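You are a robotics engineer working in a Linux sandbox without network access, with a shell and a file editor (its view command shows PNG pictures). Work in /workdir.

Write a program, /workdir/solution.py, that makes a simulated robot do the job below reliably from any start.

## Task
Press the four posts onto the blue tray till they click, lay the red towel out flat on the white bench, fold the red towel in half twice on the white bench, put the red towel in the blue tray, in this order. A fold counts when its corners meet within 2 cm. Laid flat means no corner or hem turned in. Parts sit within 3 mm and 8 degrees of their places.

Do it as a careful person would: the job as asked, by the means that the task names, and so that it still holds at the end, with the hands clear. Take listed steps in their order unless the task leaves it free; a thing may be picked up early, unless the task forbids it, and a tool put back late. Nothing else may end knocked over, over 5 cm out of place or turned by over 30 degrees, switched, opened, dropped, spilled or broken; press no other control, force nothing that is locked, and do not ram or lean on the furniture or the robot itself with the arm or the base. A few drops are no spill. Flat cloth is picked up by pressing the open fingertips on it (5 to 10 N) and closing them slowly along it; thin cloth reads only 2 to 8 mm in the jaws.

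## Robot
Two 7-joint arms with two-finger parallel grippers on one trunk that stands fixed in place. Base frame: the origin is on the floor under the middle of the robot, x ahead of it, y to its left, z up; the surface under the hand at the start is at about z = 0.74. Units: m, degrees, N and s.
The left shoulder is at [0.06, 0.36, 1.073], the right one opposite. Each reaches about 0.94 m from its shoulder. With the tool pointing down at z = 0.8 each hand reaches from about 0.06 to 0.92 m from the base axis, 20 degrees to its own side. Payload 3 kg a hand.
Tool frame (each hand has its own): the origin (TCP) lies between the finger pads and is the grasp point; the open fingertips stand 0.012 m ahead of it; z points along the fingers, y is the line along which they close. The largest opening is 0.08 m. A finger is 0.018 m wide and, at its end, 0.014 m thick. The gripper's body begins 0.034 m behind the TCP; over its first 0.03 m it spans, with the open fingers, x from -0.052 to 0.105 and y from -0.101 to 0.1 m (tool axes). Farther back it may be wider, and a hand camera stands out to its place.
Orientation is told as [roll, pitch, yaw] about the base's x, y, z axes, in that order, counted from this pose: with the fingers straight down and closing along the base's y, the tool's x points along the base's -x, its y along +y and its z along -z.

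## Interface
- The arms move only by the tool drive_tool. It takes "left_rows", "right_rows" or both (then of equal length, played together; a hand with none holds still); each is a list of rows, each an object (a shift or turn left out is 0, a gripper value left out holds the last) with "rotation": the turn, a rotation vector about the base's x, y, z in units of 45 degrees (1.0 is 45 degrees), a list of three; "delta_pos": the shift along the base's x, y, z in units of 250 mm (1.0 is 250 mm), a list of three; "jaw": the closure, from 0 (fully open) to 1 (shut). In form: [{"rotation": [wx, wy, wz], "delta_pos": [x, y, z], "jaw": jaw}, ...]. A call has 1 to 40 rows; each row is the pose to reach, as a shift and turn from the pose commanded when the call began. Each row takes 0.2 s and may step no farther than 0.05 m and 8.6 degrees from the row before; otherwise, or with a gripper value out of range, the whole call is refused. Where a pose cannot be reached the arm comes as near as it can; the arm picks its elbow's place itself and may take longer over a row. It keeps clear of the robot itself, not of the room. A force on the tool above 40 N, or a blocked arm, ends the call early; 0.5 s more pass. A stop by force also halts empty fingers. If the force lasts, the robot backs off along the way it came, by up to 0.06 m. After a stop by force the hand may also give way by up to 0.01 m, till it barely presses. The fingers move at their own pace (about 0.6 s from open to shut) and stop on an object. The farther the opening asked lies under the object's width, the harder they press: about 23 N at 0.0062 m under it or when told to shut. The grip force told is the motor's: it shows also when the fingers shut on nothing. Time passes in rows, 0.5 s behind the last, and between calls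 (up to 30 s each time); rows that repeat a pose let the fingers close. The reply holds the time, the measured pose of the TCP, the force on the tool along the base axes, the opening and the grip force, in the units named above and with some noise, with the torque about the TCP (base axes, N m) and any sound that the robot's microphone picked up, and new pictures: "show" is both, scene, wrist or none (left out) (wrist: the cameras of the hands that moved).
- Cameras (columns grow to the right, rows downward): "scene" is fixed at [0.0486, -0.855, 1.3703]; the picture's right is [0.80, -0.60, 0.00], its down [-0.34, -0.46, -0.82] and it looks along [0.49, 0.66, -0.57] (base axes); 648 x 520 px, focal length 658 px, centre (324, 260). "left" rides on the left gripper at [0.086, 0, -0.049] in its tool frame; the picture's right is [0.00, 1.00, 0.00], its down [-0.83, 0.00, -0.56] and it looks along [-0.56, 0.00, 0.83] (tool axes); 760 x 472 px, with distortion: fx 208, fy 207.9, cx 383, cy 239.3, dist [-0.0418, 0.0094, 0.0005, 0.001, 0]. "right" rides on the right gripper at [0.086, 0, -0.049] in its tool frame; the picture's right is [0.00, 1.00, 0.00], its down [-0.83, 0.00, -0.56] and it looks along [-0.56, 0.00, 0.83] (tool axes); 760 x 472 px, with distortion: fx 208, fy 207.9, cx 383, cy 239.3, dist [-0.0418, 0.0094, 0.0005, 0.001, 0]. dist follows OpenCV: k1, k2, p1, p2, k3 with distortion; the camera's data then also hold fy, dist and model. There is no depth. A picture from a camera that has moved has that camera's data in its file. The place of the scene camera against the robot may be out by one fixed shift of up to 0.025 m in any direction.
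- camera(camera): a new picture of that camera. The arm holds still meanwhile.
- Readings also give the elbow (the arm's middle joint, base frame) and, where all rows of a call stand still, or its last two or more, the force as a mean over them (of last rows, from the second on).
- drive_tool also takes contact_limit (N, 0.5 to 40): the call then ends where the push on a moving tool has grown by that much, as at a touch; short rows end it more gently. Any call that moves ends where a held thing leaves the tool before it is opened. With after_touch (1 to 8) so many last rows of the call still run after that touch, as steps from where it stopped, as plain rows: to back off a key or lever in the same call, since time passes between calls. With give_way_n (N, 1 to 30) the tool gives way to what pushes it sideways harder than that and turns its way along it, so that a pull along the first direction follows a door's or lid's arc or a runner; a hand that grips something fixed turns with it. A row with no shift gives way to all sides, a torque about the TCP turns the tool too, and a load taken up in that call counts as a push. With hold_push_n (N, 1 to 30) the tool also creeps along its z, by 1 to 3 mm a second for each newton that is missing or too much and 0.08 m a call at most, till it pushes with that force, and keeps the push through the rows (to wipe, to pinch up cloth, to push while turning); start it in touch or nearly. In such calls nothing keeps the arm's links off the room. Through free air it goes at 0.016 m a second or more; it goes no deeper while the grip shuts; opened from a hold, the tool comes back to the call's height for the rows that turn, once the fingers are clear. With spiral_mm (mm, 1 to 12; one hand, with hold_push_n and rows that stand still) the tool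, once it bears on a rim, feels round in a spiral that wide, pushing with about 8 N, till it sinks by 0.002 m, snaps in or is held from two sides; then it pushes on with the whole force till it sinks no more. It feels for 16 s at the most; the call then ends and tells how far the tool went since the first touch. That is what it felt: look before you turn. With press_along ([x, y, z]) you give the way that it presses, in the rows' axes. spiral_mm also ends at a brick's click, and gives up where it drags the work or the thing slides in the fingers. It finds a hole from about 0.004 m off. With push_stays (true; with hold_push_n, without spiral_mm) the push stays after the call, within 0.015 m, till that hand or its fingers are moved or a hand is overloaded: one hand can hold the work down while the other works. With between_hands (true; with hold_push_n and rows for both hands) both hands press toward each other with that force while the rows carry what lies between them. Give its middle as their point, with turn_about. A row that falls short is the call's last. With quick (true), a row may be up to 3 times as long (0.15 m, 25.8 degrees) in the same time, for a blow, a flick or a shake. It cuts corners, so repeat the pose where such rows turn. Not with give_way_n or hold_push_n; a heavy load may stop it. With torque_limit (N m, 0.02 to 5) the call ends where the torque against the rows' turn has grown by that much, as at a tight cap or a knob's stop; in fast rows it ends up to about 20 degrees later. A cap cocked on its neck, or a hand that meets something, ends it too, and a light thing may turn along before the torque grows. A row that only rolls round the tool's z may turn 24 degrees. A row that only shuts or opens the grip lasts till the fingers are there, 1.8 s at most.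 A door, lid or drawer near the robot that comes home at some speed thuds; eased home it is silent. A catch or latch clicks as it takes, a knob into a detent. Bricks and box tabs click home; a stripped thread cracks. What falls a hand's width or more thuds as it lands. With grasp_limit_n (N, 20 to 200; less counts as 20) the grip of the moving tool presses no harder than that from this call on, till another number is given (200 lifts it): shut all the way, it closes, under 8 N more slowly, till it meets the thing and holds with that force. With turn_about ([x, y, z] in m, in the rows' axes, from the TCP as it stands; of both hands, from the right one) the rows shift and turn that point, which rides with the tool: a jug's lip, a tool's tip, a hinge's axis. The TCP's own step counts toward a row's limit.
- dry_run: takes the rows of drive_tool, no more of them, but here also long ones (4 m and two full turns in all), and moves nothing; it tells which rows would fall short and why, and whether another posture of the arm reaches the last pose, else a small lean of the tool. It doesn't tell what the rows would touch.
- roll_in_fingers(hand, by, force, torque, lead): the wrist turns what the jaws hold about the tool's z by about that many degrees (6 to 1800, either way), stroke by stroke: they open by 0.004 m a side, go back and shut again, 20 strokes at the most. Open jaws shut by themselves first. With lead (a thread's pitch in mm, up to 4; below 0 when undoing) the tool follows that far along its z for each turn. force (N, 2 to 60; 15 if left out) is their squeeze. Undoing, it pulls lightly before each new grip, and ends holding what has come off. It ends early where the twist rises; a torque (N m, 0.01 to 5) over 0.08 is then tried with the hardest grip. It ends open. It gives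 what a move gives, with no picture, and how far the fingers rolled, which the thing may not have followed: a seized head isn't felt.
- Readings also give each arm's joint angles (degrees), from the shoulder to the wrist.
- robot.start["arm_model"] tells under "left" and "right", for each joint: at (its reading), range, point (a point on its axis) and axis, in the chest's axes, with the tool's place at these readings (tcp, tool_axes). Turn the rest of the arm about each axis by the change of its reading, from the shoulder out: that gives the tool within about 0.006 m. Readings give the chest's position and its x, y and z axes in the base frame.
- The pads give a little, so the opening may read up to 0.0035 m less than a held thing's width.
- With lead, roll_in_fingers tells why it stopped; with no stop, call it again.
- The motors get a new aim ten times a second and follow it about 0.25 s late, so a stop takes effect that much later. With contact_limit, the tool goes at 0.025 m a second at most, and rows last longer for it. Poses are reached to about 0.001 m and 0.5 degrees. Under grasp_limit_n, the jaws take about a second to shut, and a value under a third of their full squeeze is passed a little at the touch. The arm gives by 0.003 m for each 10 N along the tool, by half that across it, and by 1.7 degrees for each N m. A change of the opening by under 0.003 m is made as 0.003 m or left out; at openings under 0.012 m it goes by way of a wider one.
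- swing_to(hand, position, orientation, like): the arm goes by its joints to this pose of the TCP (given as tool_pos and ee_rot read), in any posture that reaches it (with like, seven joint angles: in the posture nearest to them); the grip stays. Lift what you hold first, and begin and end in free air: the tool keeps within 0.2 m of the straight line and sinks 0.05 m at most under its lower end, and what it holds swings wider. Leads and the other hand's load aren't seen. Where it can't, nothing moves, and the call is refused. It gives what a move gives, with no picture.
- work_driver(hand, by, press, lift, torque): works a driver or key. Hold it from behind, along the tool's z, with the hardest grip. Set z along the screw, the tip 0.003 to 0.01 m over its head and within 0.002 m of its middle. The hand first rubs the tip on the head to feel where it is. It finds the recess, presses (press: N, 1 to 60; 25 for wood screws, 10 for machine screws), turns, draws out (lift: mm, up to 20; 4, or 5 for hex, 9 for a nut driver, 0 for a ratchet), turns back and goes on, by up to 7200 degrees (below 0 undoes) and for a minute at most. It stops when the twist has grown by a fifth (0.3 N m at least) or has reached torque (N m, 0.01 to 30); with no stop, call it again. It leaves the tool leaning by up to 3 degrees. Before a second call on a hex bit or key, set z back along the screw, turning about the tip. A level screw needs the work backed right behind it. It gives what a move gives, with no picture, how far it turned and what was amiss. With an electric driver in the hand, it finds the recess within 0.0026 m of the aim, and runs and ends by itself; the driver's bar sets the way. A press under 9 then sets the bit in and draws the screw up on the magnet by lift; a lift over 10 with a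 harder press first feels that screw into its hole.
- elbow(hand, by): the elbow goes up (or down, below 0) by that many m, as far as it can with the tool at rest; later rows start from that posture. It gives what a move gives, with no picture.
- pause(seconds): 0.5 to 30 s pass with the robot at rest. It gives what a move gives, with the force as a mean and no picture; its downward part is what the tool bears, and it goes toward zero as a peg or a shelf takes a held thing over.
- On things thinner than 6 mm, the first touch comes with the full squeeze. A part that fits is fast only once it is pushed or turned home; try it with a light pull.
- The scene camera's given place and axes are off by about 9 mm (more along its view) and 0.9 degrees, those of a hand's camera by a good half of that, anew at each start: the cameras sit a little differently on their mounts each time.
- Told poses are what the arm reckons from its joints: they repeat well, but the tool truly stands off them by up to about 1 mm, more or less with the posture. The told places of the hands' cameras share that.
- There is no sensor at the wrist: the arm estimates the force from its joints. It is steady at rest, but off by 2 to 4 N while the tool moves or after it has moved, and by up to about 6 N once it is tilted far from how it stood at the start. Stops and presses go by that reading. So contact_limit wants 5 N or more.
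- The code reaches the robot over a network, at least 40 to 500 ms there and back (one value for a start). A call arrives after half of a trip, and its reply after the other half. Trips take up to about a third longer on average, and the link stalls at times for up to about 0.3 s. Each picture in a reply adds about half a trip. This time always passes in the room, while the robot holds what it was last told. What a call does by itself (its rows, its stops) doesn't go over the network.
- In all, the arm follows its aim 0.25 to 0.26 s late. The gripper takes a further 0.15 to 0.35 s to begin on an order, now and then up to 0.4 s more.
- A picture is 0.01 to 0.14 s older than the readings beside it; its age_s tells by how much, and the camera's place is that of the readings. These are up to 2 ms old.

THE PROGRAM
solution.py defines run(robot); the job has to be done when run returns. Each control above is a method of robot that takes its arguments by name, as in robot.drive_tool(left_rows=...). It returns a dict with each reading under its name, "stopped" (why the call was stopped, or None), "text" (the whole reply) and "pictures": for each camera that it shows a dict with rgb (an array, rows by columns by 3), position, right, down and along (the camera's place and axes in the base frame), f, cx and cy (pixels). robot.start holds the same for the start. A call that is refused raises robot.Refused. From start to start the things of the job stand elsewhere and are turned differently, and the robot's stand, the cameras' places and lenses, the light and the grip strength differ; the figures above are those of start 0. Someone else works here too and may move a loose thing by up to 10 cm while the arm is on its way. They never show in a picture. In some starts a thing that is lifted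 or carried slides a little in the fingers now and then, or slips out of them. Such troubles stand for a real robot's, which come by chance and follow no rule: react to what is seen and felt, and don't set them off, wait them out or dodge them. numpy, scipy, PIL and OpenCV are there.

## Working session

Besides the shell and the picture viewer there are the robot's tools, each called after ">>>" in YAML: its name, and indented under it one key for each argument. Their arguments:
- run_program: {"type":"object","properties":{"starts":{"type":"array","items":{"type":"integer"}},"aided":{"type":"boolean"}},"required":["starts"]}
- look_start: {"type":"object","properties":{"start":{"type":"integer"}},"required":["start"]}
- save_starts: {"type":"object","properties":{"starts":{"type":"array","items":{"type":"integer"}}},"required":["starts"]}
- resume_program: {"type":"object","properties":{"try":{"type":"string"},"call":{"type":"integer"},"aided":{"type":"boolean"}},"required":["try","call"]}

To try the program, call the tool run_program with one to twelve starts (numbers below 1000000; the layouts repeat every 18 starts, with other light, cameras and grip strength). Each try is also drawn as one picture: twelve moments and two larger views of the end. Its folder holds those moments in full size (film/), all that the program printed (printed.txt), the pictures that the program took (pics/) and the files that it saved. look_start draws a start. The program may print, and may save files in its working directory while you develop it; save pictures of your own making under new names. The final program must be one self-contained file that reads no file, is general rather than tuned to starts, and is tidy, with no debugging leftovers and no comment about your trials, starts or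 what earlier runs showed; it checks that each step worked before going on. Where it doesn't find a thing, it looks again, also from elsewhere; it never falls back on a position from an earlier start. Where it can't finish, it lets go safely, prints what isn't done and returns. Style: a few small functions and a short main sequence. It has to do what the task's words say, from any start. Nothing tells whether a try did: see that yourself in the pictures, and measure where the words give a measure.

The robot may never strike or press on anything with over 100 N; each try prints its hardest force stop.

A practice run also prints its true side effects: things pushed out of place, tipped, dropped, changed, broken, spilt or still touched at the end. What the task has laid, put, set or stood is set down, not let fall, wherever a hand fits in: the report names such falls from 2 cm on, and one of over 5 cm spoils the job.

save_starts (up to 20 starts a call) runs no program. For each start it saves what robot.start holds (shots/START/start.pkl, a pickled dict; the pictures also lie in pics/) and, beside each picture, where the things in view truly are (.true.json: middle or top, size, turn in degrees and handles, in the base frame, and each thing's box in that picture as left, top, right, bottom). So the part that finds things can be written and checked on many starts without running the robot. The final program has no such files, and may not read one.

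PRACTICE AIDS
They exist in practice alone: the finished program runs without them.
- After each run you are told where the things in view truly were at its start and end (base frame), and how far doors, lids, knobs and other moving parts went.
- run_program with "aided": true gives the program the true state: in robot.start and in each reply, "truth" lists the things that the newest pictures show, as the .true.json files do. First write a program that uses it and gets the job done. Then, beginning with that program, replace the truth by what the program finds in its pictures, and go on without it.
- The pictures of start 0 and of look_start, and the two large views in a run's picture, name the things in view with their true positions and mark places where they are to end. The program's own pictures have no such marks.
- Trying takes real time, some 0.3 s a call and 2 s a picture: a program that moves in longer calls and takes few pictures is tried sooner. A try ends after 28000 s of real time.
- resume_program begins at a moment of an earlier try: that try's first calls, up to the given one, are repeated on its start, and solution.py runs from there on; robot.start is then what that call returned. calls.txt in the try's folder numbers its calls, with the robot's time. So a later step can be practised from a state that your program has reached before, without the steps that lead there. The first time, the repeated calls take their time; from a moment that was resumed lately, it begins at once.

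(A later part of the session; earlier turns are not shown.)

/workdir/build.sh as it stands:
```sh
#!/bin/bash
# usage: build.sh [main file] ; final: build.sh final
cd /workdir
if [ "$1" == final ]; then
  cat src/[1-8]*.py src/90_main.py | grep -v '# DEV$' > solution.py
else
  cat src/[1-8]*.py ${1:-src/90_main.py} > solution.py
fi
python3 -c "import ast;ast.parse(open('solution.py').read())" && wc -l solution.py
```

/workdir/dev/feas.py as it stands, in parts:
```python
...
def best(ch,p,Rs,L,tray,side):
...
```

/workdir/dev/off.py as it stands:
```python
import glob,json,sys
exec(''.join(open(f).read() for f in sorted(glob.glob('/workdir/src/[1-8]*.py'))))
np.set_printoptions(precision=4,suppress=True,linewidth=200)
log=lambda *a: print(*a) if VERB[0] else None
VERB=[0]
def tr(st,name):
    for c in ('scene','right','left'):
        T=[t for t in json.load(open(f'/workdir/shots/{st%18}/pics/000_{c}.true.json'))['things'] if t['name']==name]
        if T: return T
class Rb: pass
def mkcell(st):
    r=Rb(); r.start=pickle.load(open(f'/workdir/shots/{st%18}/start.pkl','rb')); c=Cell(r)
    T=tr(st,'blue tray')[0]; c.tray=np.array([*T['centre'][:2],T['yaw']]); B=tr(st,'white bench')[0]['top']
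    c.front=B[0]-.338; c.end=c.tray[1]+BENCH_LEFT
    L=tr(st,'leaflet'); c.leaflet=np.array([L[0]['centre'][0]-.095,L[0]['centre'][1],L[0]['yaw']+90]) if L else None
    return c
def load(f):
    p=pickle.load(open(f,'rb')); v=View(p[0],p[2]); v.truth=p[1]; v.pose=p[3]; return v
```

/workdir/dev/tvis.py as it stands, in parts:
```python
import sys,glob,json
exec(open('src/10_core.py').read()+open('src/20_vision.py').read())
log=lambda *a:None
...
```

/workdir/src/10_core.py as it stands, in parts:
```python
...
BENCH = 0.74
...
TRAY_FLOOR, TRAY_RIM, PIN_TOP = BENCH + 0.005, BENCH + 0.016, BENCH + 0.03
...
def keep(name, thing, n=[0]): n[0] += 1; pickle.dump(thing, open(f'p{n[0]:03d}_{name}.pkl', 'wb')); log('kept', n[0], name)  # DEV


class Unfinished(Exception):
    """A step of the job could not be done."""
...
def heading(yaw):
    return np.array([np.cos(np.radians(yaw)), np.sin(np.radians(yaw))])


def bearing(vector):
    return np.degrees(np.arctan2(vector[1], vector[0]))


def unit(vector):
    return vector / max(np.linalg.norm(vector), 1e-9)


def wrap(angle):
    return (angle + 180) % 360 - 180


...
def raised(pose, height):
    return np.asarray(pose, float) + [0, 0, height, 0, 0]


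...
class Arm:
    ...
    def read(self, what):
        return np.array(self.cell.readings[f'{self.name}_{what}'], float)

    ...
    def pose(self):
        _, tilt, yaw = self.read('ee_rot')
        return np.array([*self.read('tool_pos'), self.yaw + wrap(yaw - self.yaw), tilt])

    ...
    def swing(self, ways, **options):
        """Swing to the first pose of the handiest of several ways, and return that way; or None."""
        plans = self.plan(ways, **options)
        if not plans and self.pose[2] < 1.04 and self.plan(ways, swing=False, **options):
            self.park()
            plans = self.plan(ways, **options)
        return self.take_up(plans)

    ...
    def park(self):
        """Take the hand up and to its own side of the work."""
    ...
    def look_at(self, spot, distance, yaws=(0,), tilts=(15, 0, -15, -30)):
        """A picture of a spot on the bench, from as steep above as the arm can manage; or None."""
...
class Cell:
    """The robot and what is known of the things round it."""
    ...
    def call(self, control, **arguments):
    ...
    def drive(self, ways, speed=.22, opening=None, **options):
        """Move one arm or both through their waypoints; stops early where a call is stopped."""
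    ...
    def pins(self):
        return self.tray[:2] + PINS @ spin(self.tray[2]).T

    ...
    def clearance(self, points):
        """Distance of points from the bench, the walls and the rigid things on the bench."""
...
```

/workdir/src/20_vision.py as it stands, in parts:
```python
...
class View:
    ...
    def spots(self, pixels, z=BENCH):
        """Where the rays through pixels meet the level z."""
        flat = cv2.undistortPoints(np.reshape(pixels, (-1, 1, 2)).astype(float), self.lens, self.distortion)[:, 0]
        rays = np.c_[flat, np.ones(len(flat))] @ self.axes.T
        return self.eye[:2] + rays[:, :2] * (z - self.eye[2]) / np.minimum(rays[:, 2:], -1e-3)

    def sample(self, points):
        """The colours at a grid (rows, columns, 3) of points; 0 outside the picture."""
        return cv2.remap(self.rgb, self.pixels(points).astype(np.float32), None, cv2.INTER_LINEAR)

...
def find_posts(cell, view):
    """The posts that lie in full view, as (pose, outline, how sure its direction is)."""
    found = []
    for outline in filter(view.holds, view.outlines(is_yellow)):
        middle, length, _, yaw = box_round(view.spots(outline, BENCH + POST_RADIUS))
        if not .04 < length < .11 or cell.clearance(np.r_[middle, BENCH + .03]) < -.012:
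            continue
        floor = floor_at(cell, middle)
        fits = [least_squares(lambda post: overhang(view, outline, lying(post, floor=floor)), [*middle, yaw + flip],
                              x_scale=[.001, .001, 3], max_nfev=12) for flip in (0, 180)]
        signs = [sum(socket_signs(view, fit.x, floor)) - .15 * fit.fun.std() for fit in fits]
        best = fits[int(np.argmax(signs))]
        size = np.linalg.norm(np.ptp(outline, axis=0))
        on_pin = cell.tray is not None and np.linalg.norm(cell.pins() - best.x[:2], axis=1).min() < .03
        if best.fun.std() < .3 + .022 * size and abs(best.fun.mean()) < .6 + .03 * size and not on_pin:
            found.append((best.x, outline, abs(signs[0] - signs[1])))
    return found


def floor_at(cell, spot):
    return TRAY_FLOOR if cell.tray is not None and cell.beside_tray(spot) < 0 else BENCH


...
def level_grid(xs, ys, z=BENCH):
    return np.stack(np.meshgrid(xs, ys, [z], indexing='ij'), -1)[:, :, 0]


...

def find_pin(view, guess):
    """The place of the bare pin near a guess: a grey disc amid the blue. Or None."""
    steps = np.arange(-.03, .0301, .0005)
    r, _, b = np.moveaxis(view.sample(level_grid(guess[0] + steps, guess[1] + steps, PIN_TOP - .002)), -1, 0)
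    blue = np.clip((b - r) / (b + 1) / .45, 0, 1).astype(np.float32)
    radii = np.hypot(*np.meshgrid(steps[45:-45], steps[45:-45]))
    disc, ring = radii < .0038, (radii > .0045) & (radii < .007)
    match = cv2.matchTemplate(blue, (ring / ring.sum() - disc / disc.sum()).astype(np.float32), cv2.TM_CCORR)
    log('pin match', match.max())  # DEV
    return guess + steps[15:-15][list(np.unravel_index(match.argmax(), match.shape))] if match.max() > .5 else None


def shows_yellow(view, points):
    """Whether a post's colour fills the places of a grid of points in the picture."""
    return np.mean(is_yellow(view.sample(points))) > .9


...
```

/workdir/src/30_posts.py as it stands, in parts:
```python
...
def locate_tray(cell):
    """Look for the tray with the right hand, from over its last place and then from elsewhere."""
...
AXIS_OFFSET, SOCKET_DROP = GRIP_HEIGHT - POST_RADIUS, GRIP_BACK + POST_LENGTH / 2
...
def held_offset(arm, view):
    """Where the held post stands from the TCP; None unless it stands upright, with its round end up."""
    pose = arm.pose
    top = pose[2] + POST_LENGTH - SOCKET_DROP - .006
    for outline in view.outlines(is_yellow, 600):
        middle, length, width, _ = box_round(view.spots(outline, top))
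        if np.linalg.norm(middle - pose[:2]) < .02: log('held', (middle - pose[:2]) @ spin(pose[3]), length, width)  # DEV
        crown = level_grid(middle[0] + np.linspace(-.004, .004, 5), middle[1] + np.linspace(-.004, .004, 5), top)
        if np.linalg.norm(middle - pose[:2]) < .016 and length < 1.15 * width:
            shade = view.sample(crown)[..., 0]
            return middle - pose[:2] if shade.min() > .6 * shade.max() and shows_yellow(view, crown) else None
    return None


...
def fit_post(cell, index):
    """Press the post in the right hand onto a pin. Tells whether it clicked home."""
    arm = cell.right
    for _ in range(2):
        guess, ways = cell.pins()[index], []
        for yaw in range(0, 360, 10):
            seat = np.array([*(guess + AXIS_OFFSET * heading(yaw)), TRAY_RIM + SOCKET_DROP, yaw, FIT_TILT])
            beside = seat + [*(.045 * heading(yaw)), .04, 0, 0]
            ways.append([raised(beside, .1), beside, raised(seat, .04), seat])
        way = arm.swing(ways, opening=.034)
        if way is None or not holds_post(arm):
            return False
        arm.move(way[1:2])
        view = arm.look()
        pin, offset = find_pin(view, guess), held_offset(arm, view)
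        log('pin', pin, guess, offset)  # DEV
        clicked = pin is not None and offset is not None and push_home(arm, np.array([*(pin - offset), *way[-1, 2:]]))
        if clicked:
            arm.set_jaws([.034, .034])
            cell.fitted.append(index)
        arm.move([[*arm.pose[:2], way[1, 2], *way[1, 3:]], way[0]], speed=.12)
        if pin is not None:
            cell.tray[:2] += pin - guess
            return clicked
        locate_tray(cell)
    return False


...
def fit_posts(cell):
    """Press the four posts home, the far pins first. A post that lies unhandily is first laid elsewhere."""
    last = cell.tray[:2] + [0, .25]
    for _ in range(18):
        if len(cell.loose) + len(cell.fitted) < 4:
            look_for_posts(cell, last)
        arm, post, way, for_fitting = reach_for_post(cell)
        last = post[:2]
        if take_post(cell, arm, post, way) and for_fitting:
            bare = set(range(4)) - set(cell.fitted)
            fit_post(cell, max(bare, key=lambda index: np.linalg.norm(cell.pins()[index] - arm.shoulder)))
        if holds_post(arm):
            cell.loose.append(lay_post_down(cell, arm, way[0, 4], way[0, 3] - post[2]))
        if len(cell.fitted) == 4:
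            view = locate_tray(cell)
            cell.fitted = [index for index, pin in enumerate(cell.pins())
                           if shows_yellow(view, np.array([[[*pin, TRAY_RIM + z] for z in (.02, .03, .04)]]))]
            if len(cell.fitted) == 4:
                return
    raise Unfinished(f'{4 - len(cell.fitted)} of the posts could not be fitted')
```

View /workdir/v/a.png

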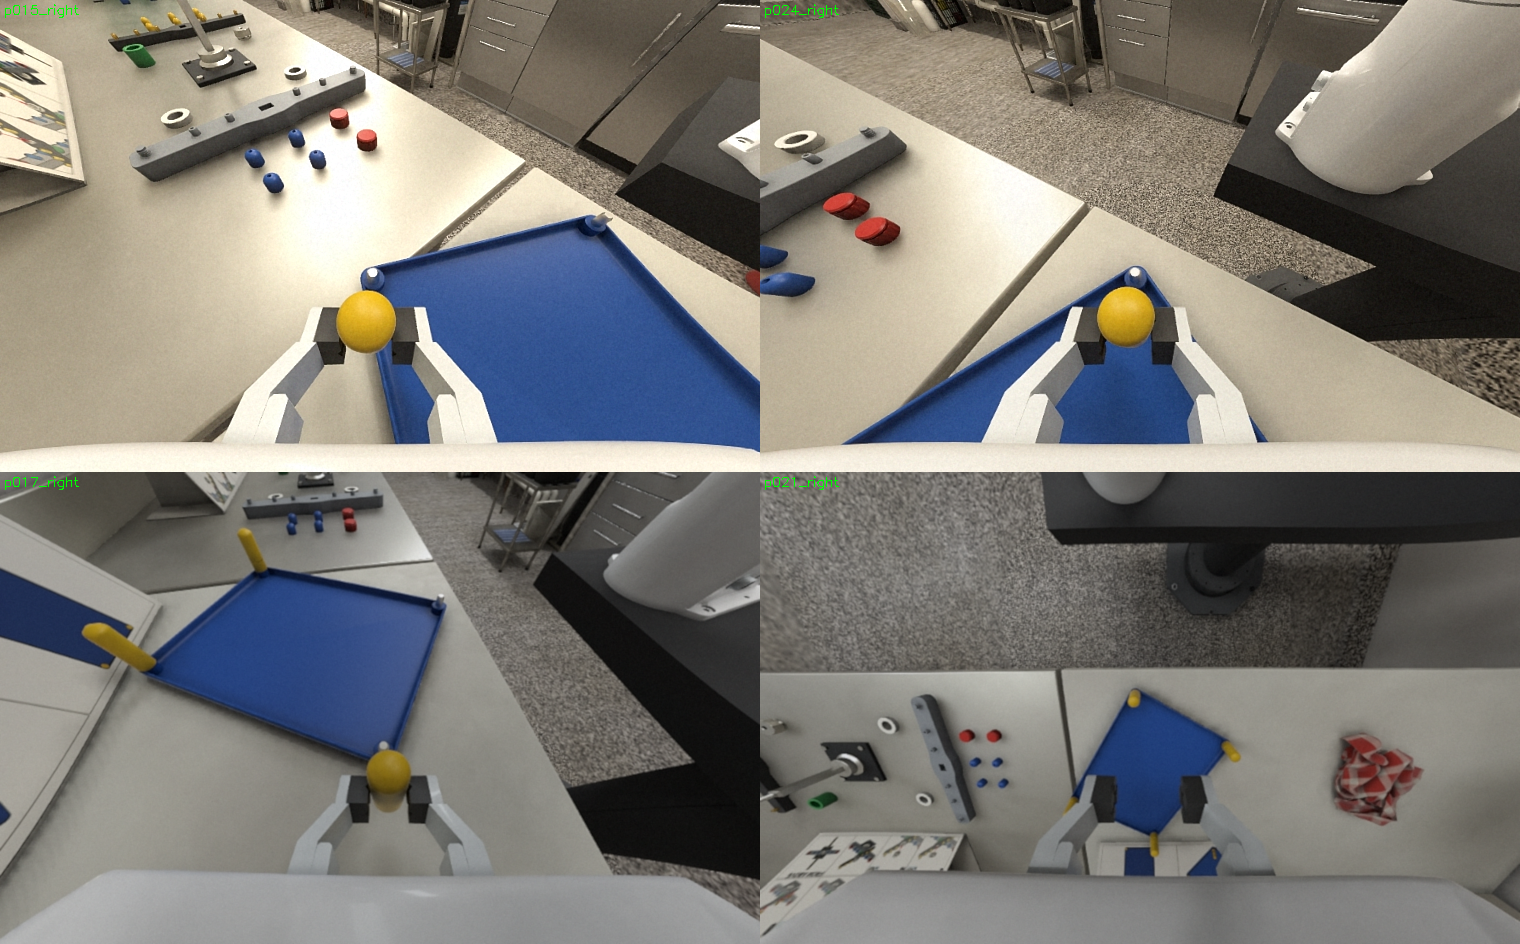

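```bash
cd /workdir && python3 - <<'EOF'
s=open('src/20_vision.py').read()
a=s.index("def find_pin("); b=s.index("def shows_yellow(")
s=s[:a]+'''def find_pin(view, guess):
    """The place of the bare pin near a guess: a grey top over a blue boss. Or None."""
    steps, top = np.arange(-.035, .0351, .0005), PIN_TOP - .002
    r, _, b = np.moveaxis(view.sample(level_grid(guess[0] + steps, guess[1] + steps, top)), -1, 0)
    blue = np.clip((b - r) / (b + 1) / .45, 0, 1).astype(np.float32)
    foot = (view.eye[:2] - guess) * (top - TRAY_RIM) / (view.eye[2] - TRAY_RIM)
    offsets = level_grid(steps[44:-44], steps[44:-44])[..., :2]
    radii = [np.linalg.norm(offsets - part * foot, axis=-1) for part in (0, .5, 1)]
    disc, boss = radii[0] < .0038, (np.min(radii, 0) > .0045) & (radii[2] < .0085)
    match = cv2.matchTemplate(blue, (boss / boss.sum() - disc / disc.sum()).astype(np.float32), cv2.TM_CCORR)
    log('pin match', match.max())  # DEV
    return guess + steps[26:-26][list(np.unravel_index(match.argmax(), match.shape))] if match.max() > .55 else None


'''+s[b:]
s=s.replace("""        on_pin = cell.tray is not None and np.linalg.norm(cell.pins() - best.x[:2], axis=1).min() < .03
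        if best.fun.std() < .3 + .022 * size and abs(best.fun.mean()) < .6 + .03 * size and not on_pin:
""","""        if best.fun.std() < .3 + .022 * size and abs(best.fun.mean()) < .6 + .03 * size:
""")
s=s.replace("""        floor = floor_at(cell, middle)
""","""        if any(np.linalg.norm(view.spots(outline, TRAY_RIM + .03) - cell.pins()[pin], axis=1).min() < .016 for pin in cell.fitted):
            continue
        floor = floor_at(cell, middle)
""")
s=s.replace("if not .04 < length < .11 or cell.clearance(np.r_[middle, BENCH + .03]) < -.012:","if not .04 < length < .11 or cell.clearance(np.r_[middle, BENCH + .03]) < -.012 or middle[1] < cell.tray[1] - .3:")
open('src/20_vision.py','w').write(s)
s=open('src/30_posts.py').read()
a=s.index("        if len(cell.fitted) == 4:\n            view = locate_tray(cell)"); b=s.index("    raise Unfinished(f'{4 - len(cell.fitted)} of the posts could not be fitted')")
s=s[:a]+"        if len(cell.fitted) == 4:\n            return\n"+s[b:]
s=s.replace("if np.linalg.norm(middle - pose[:2]) < .016 and length < 1.15 * width:","if np.linalg.norm(middle - pose[:2] + AXIS_OFFSET * heading(pose[3])) < .0045 and length < 1.15 * width:")
s=s.replace('''unless it stands upright, with its round end up."""''','''if it has slid or leans, or shows its hole."""''').replace("; None if it has","; None if it has")
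open('src/30_posts.py','w').write(s)
EOF
cat > dev/t5.py <<'EOF'
exec(open('/workdir/dev/off.py').read())
import re
M=[]
log=lambda *a: M.append(a[1]) if a[0]=='pin match' else None
for d in sorted(glob.glob('runs/00[67]_start*')):
    L=open(d+'/log.txt').read().split('\n'); k=None
    for l in L:
        m=re.search(r'kept (\d+) right',l)
        if m: k=int(m[1])
        m=re.search(r' pin (None|\[.*?\]) (\[.*?\])',l)
        if m:
            v=load(f'{d}/p{k:03d}_right.pkl'); g=np.array(eval(m[2])); p=find_pin(v,g); old=eval(m[1]); a=M[-1]
            far=max((find_pin(v,g+.05*heading(y)),M[-1])[1] for y in (0,90,180,270))
            print(d[5:],'%.2f far %.2f'%(a,far),None if p is None else ((p-g)*1000).round(1),None if old is None else ((old-g)*1000).round(1))
EOF
python3 dev/t5.py
```

```text
006_start1 0.93 far 0.56 [-1.   2.5] [-1.5  3. ]
006_start1 0.91 far 0.55 [0.  5.5] [0.  5.5]
006_start1 0.93 far 0.20 [-4.5  4.5] [-4.5  5. ]
006_start1 0.82 far 0.55 [0.  7.5] [0. 8.]
006_start3 0.87 far 0.58 [-0.5  0.5] [-1.  1.]
006_start3 0.91 far 0.33 [-0.5  3.5] [-0.5  4. ]
007_start0 0.88 far 0.55 [-1.   0.5] [-1.5  1. ]
007_start0 0.94 far 0.43 [0.5 0.5] [1. 0.]
007_start0 0.59 far 0.52 [ 2. -1.] [2.5 0.5]
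007_start0 0.90 far 0.55 [-0.5  0. ] [-0.5 -0.5]
007_start10 0.85 far 0.72 [ 0.5 -2.5] [-0.5 -2. ]
007_start10 0.72 far 0.72 [ 1.  -0.5] [1. 1.]
007_start10 0.25 far 0.45 None [ 2.5 -1. ]
007_start10 0.81 far 0.62 [ 0.5 -0.5] [1. 0.]
007_start16 0.85 far 0.50 [1.  1.5] [1. 2.]
007_start16 0.86 far 0.66 [-0.5 -1.5] [-0.5 -2.5]
007_start16 0.92 far 0.32 [1. 1.] [1.  0.5]
007_start16 0.86 far 0.55 [1.5 0. ] [1.5 0. ]
007_start2 0.66 far 0.65 [  7.5 -11.5] [-2.  1.]
007_start2 0.75 far 0.58 [4.5 2. ] [2.5 3.5]
007_start2 0.49 far 0.52 None [-0.5 -3. ]
007_start2 0.68 far 0.66 [-6. 17.] [3. 1.]
007_start3 0.87 far 0.49 [-0.5  0.5] [-1.  1.]
007_start3 0.91 far 0.38 [1. 0.] [1.  0.5]
007_start3 0.76 far 0.48 [2. 1.] [2.5 1.5]
007_start3 0.84 far 0.45 [0. 0.] [0. 0.]
007_start9 0.90 far 0.71 [-1.  2.] [-1.5  2.5]
007_start9 0.60 far 0.74 [-21.    2.5] None
007_start9 0.95 far 0.48 [-0.5  0.5] [-0.5  1. ]
007_start9 0.89 far 0.49 [1.  2.5] [0.5 1.5]
007_start9 0.61 far 0.56 [-0.5  1. ] None
007_start9 0.93 far 0.53 [0.  1.5] [0.  1.5]
```

```bash
cd /workdir && python3 - <<'EOF'
s=open('src/20_vision.py').read()
a=s.index("def find_pin("); b=s.index("def shows_yellow(")
s=s[:a]+'''def find_pin(view, guess):
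    """The place of the bare pin near a guess: a grey disc amid the blue. Or None."""
    steps = np.arange(-32, 33) * .0005
    r, _, b = np.moveaxis(view.sample(level_grid(guess[0] + steps, guess[1] + steps, PIN_TOP - .002)), -1, 0)
    blue = np.clip((b - r) / (b + 1) / .45, 0, 1).astype(np.float32)
    radii = np.hypot(*np.meshgrid(steps[17:-17], steps[17:-17]))
    disc, ring = radii < .0038, (radii > .0045) & (radii < .007)
    match = cv2.matchTemplate(blue, (ring / ring.sum() - disc / disc.sum()).astype(np.float32), cv2.TM_CCORR)
    log('pin match', match.max())  # DEV
    return guess + steps[15:-15][list(np.unravel_index(match.argmax(), match.shape))] if match.max() > .36 else None


'''+s[b:]
open('src/20_vision.py','w').write(s)
s=open('src/30_posts.py').read()
s=s.replace("""        if pin is not None:
            cell.tray[:2] += pin - guess
            return clicked
        locate_tray(cell)
""","""        if clicked or offset is None:
            return clicked
        locate_tray(cell)
""")
s=s.replace("""            cell.fitted.append(index)
        arm.move""","""            cell.fitted.append(index)
            cell.tray[:2] += (pin - guess) / 2
        arm.move""")
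open('src/30_posts.py','w').write(s)
EOF
python3 dev/t5.py | awk '{printf "%s %s %s %s%s | ", $1,$2,$4,$5,$6}'
```

```text
006_start1 0.79 0.35 [-1.53. | 006_start1 0.76 0.37 [0.5.5] | 006_start1 0.75 0.06 [-4.55. | 006_start1 0.70 0.25 [0.8.] | 006_start3 0.72 0.28 [-1.1.] | 006_start3 0.72 0.23 [-0.54. | 007_start0 0.67 0.39 [-1.51. | 007_start0 0.73 0.15 [1.0.] | 007_start0 0.53 0.21 [2.50.5] | 007_start0 0.70 0.36 [-0.5-0.5] | 007_start10 0.66 0.36 [-0.5-2. | 007_start10 0.59 0.34 [1.1.] | 007_start10 0.52 0.24 [2.5 | 007_start10 0.58 0.19 [1.0.] | 007_start16 0.69 0.37 [1.2.] | 007_start16 0.70 0.28 [-0.5-2.5] | 007_start16 0.76 0.28 [1.0.5] | 007_start16 0.66 0.22 [1.50. | 007_start2 0.53 0.33 [-2.1.] | 007_start2 0.55 0.24 [2.53.5] | 007_start2 0.72 0.36 [-0.5-3. | 007_start2 0.50 0.34 [3.1.] | 007_start3 0.74 0.36 [-1.1.] | 007_start3 0.74 0.27 [1.0.5] | 007_start3 0.62 0.34 [2.51.5] | 007_start3 0.67 0.23 [0.0.] | 007_start9 0.71 0.37 [-1.52.5] | 007_start9 0.39 0.32 [3.52. | 007_start9 0.70 0.28 [-0.51. | 007_start9 0.64 0.30 [0.51.5] | 007_start9 0.47 0.28 [0.52. | 007_start9 0.75 0.26 [0.51.5] | 
```

```bash
cd /workdir && cat > dev/x_base.py <<'EOF'
def truth_cell(robot):
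    cell = Cell(robot)
    T = {t['name']: t for t in robot.start['truth']}
    cell.tray = np.array([*T['blue tray']['centre'][:2], T['blue tray']['yaw']])
    cell.front, cell.end = T['white bench']['top'][0] - .338, T['white bench']['top'][1] + .615
    return cell
def towel_truth(cell, tag=''):
    for t in cell.readings.get('truth') or []:
        if t['name'] == 'red towel':
            c = np.array(t['own_corners']); log('TOWEL', tag, c, t.get('lies_open'), t.get('top_z')); return c
def scene(cell, tag=''):
    p = cell.call('camera', camera='scene')['pictures']['scene']; keep('scene', (p, cell.readings.get('truth'), np.zeros(6), np.zeros(5))); return towel_truth(cell, tag)
def top(cell, spot, tag='', d=.4):
    cell.left.look_at(spot, d, tilts=(25, 15, 0)); return towel_truth(cell, tag)
def both(cell, rows, arms, **o):
    return cell.call('drive_tool', **{f'{a.name}_rows': rows for a in arms}, **o)
def pinch(cell, goals, opening=.04, push=7):
    """goals: arm -> (x, y, yaw, tilt)"""
    ways = {}
    for arm, (x, y, yaw, tilt) in goals.items():
        way = arm.swing([[(x, y, z, yaw + f, tilt * s) for z in (.87, .8, .762)] for f, s in ((0, 1), (180, -1))], opening=opening)
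        ways[arm] = way[1:]
    cell.drive(ways, opening=opening, speed=.12)
    both(cell, [{}] * 5 + [{'jaw': float(1 - o / .08)} for o in np.linspace(opening, 0, 8)] + [{}], goals, hold_push_n=push)
    for _ in range(2):
        loose = [a for a in goals if a.read('grip_force') < 10]
        if loose: both(cell, [{'jaw': 1}] * 2, loose)
    return {a: a.pose for a in goals}
def release(cell, arms, opening=.03):
    both(cell, [{'jaw': float(1 - o / .08)} for o in (.012, .02, opening, opening)], arms)
    cell.drive({a: [raised(a.pose, .03), raised(a.pose, .12)] for a in arms}, speed=.12)
EOF
cat > dev/x1.py <<'EOF'
def experiment(robot):
    import os
    cell = truth_cell(robot); L, R = cell.left, cell.right
    var = int(robot.start['pictures']['left']['f'] * 1000) % 3
    log('cwd', os.getcwd(), 'variant', var)
    c = towel_truth(cell); mid = np.array([t['centre'][:2] for t in robot.start['truth'] if t['name'] == 'red towel'][0])
    R.park(); L.look_at(mid, .25, tilts=(25,)); L.park()
    out = {R: bearing(c[0, :2] - mid), L: bearing(c[3, :2] - mid)}
    rel = [0, 90, 45][var]
    g = pinch(cell, {a: (*(c[k, :2] - .022 * heading(out[a])), out[a] + rel * a.side, 0) for a, k in ((R, 0), (L, 3))})
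    x0, y0 = cell.front + .05, .03
    final = {R: -135, L: 135}
    def P(a, x, z, spread=.48 - .034):
        return (x, y0 + .24 + a.side * spread / 2, z, g[a][3] + wrap(final[a] - out[a]), 0)
    cell.drive({a: [raised(g[a], .15), P(a, x0 + .2, 1.12, .38), P(a, x0 + .36, 1.12)] for a in g}); scene(cell, 'hung')
    cell.drive({a: [P(a, x0 + .36, 1.08), P(a, x0 + .08, .79), P(a, x0 + .016, .76)] for a in g}, speed=.15); scene(cell, 'laid')
    release(cell, g); R.park()
    c = top(cell, (x0 + .16, y0 + .24), 'flat'); top(cell, (x0 + .16, y0 + .1), 'flat', .25)
    # first fold: far edge onto near edge
    far = {R: 1, L: 2}; near = {R: 0, L: 3}; mid = c[:, :2].mean(0)
    def inset(k, d=.016):
        return c[k, :2] + d * (unit(c[(k + 1) % 4, :2] - c[k, :2]) + unit(c[k - 1, :2] - c[k, :2]))
    L.park()
    yaw = [{R: -45, L: 45}, {R: 0, L: 0}, {R: 90, L: 90}][var]
    g = pinch(cell, {a: (*inset(far[a]), yaw[a], 0) for a in (R, L)})
    ways = {}
    for a in g:
        s, e = inset(far[a]), inset(near[a])
        ways[a] = [(*(s + (e - s) * (1 - np.cos(t)) / 2), .757 + .008 * t / np.pi + .12 * np.sin(t), g[a][3], 0) for t in np.linspace(0, np.pi, 9)[1:]]
    cell.drive(ways, speed=.12); scene(cell, 'folded, held')
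    release(cell, g); R.park()
    c = top(cell, (x0 + .08, y0 + .24), 'fold 1', .33)
    # second fold: left end onto right end
    across = unit(np.array([1, 0.]))
    s = (c[2, :2] + c[3, :2]) / 2 + [.075, -.02]; e = (c[0, :2] + c[1, :2]) / 2 + [.075, .02]
    g = pinch(cell, {L: (*s, [0, 0, 90][var], 0)}, opening=[.04, .07, .05][var])
    cell.drive({L: [(*(s + (e - s) * (1 - np.cos(t)) / 2), .757 + .012 * t / np.pi + .16 * np.sin(t), g[L][3], 0) for t in np.linspace(0, np.pi, 11)[1:]]}, speed=.12); scene(cell, 'folded, held')
    release(cell, g)
    c = top(cell, (x0 + .08, y0 + .12), 'fold 2', .28)
def run(robot):
    try: experiment(robot)
    except Exception: log(traceback.format_exc()); print('FAILED')
EOF
python3 - <<'EOF'
import pickle,glob
for st in range(18):
    s=pickle.load(open(f'/workdir/shots/{st}/start.pkl','rb')); print(st,s['pictures']['left']['f'],end=' | ')
EOF
cat dev/x_base.py dev/x1.py > /tmp/m.py; ./build.sh /tmp/m.py
```

```text
0 208.0 | 1 208.0 | 2 208.0 | 3 208.0 | 4 208.0 | 5 208.0 | 6 208.0 | 7 208.0 | 8 208.0 | 9 208.0 | 10 208.0 | 11 208.0 | 12 208.0 | 13 208.0 | 14 208.0 | 15 208.0 | 16 208.0 | 17 208.0 | 851 solution.py
```

>>> save_starts:
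  starts: [27,45,63,81,99,117]

```text
shots/27: start.pkl, pics/000_scene.true.json, pics/000_right.true.json, pics/000_left.true.json
shots/45: start.pkl, pics/000_scene.true.json, pics/000_right.true.json, pics/000_left.true.json
shots/63: start.pkl, pics/000_scene.true.json, pics/000_right.true.json, pics/000_left.true.json
shots/81: start.pkl, pics/000_scene.true.json, pics/000_right.true.json, pics/000_left.true.json
shots/99: start.pkl, pics/000_scene.true.json, pics/000_right.true.json, pics/000_left.true.json
shots/117: start.pkl, pics/000_scene.true.json, pics/000_right.true.json, pics/000_left.true.json
```

```bash
cd /workdir && ls && ls dev src runs && cat build.sh && cat dev/x_base.py dev/x1.py
```

```text
build.sh
dev
pics
runs
shots
solution.py
src
start0
v
dev:
base0.py
feas.py
fitik.py
geo.py
kin.py
m_posts.py
mont.py
off.py
pads.py
t1.py
t2.py
t3.py
t4.py
t5.py
tcal.py
tleaf.py
tshape.py
tshow.py
tvis.py
vis.py
x1.py
x_base.py

runs:
002_start0
003_start1
003_start4
004_start0
004_start10
004_start14
004_start16
004_start2
004_start4
004_start5
004_start7
005_start0
005_start1
005_start3
006_start0
006_start1
006_start2
006_start3
007_start0
007_start10
007_start16
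007_start2
007_start3
007_start9

src:
10_core.py
20_vision.py
30_posts.py
#!/bin/bash
# usage: build.sh [main file] ; final: build.sh final
cd /workdir
if [ "$1" == final ]; then
  cat src/[1-8]*.py src/90_main.py | grep -v '# DEV$' > solution.py
else
  cat src/[1-8]*.py ${1:-src/90_main.py} > solution.py
fi
python3 -c "import ast;ast.parse(open('solution.py').read())" && wc -l solution.py
def truth_cell(robot):
    cell = Cell(robot)
    T = {t['name']: t for t in robot.start['truth']}
    cell.tray = np.array([*T['blue tray']['centre'][:2], T['blue tray']['yaw']])
    cell.front, cell.end = T['white bench']['top'][0] - .338, T['white bench']['top'][1] + .615
    return cell
def towel_truth(cell, tag=''):
    for t in cell.readings.get('truth') or []:
        if t['name'] == 'red towel':
            c = np.array(t['own_corners']); log('TOWEL', tag, c, t.get('lies_open'), t.get('top_z')); return c
def scene(cell, tag=''):
    p = cell.call('camera', camera='scene')['pictures']['scene']; keep('scene', (p, cell.readings.get('truth'), np.zeros(6), np.zeros(5))); return towel_truth(cell, tag)
def top(cell, spot, tag='', d=.4):
    cell.left.look_at(spot, d, tilts=(25, 15, 0)); return towel_truth(cell, tag)
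def both(cell, rows, arms, **o):
    return cell.call('drive_tool', **{f'{a.name}_rows': rows for a in arms}, **o)
def pinch(cell, goals, opening=.04, push=7):
    """goals: arm -> (x, y, yaw, tilt)"""
    ways = {}
    for arm, (x, y, yaw, tilt) in goals.items():
        way = arm.swing([[(x, y, z, yaw + f, tilt * s) for z in (.87, .8, .762)] for f, s in ((0, 1), (180, -1))], opening=opening)
        ways[arm] = way[1:]
    cell.drive(ways, opening=opening, speed=.12)
    both(cell, [{}] * 5 + [{'jaw': float(1 - o / .08)} for o in np.linspace(opening, 0, 8)] + [{}], goals, hold_push_n=push)
    for _ in range(2):
        loose = [a for a in goals if a.read('grip_force') < 10]
        if loose: both(cell, [{'jaw': 1}] * 2, loose)
    return {a: a.pose for a in goals}
def release(cell, arms, opening=.03):
    both(cell, [{'jaw': float(1 - o / .08)} for o in (.012, .02, opening, opening)], arms)
    cell.drive({a: [raised(a.pose, .03), raised(a.pose, .12)] for a in arms}, speed=.12)
def experiment(robot):
    import os
    cell = truth_cell(robot); L, R = cell.left, cell.right
    var = int(robot.start['pictures']['left']['f'] * 1000) % 3
    log('cwd', os.getcwd(), 'variant', var)
    c = towel_truth(cell); mid = np.array([t['centre'][:2] for t in robot.start['truth'] if t['name'] == 'red towel'][0])
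    R.park(); L.look_at(mid, .25, tilts=(25,)); L.park()
    out = {R: bearing(c[0, :2] - mid), L: bearing(c[3, :2] - mid)}
    rel = [0, 90, 45][var]
    g = pinch(cell, {a: (*(c[k, :2] - .022 * heading(out[a])), out[a] + rel * a.side, 0) for a, k in ((R, 0), (L, 3))})
    x0, y0 = cell.front + .05, .03
    final = {R: -135, L: 135}
    def P(a, x, z, spread=.48 - .034):
        return (x, y0 + .24 + a.side * spread / 2, z, g[a][3] + wrap(final[a] - out[a]), 0)
    cell.drive({a: [raised(g[a], .15), P(a, x0 + .2, 1.12, .38), P(a, x0 + .36, 1.12)] for a in g}); scene(cell, 'hung')
    cell.drive({a: [P(a, x0 + .36, 1.08), P(a, x0 + .08, .79), P(a, x0 + .016, .76)] for a in g}, speed=.15); scene(cell, 'laid')
    release(cell, g); R.park()
    c = top(cell, (x0 + .16, y0 + .24), 'flat'); top(cell, (x0 + .16, y0 + .1), 'flat', .25)
    # first fold: far edge onto near edge
    far = {R: 1, L: 2}; near = {R: 0, L: 3}; mid = c[:, :2].mean(0)
    def inset(k, d=.016):
        return c[k, :2] + d * (unit(c[(k + 1) % 4, :2] - c[k, :2]) + unit(c[k - 1, :2] - c[k, :2]))
    L.park()
    yaw = [{R: -45, L: 45}, {R: 0, L: 0}, {R: 90, L: 90}][var]
    g = pinch(cell, {a: (*inset(far[a]), yaw[a], 0) for a in (R, L)})
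    ways = {}
    for a in g:
        s, e = inset(far[a]), inset(near[a])
        ways[a] = [(*(s + (e - s) * (1 - np.cos(t)) / 2), .757 + .008 * t / np.pi + .12 * np.sin(t), g[a][3], 0) for t in np.linspace(0, np.pi, 9)[1:]]
    cell.drive(ways, speed=.12); scene(cell, 'folded, held')
    release(cell, g); R.park()
    c = top(cell, (x0 + .08, y0 + .24), 'fold 1', .33)
    # second fold: left end onto right end
    across = unit(np.array([1, 0.]))
    s = (c[2, :2] + c[3, :2]) / 2 + [.075, -.02]; e = (c[0, :2] + c[1, :2]) / 2 + [.075, .02]
    g = pinch(cell, {L: (*s, [0, 0, 90][var], 0)}, opening=[.04, .07, .05][var])
    cell.drive({L: [(*(s + (e - s) * (1 - np.cos(t)) / 2), .757 + .012 * t / np.pi + .16 * np.sin(t), g[L][3], 0) for t in np.linspace(0, np.pi, 11)[1:]]}, speed=.12); scene(cell, 'folded, held')
    release(cell, g)
    c = top(cell, (x0 + .08, y0 + .12), 'fold 2', .28)
def run(robot):
    try: experiment(robot)
    except Exception: log(traceback.format_exc()); print('FAILED')
```

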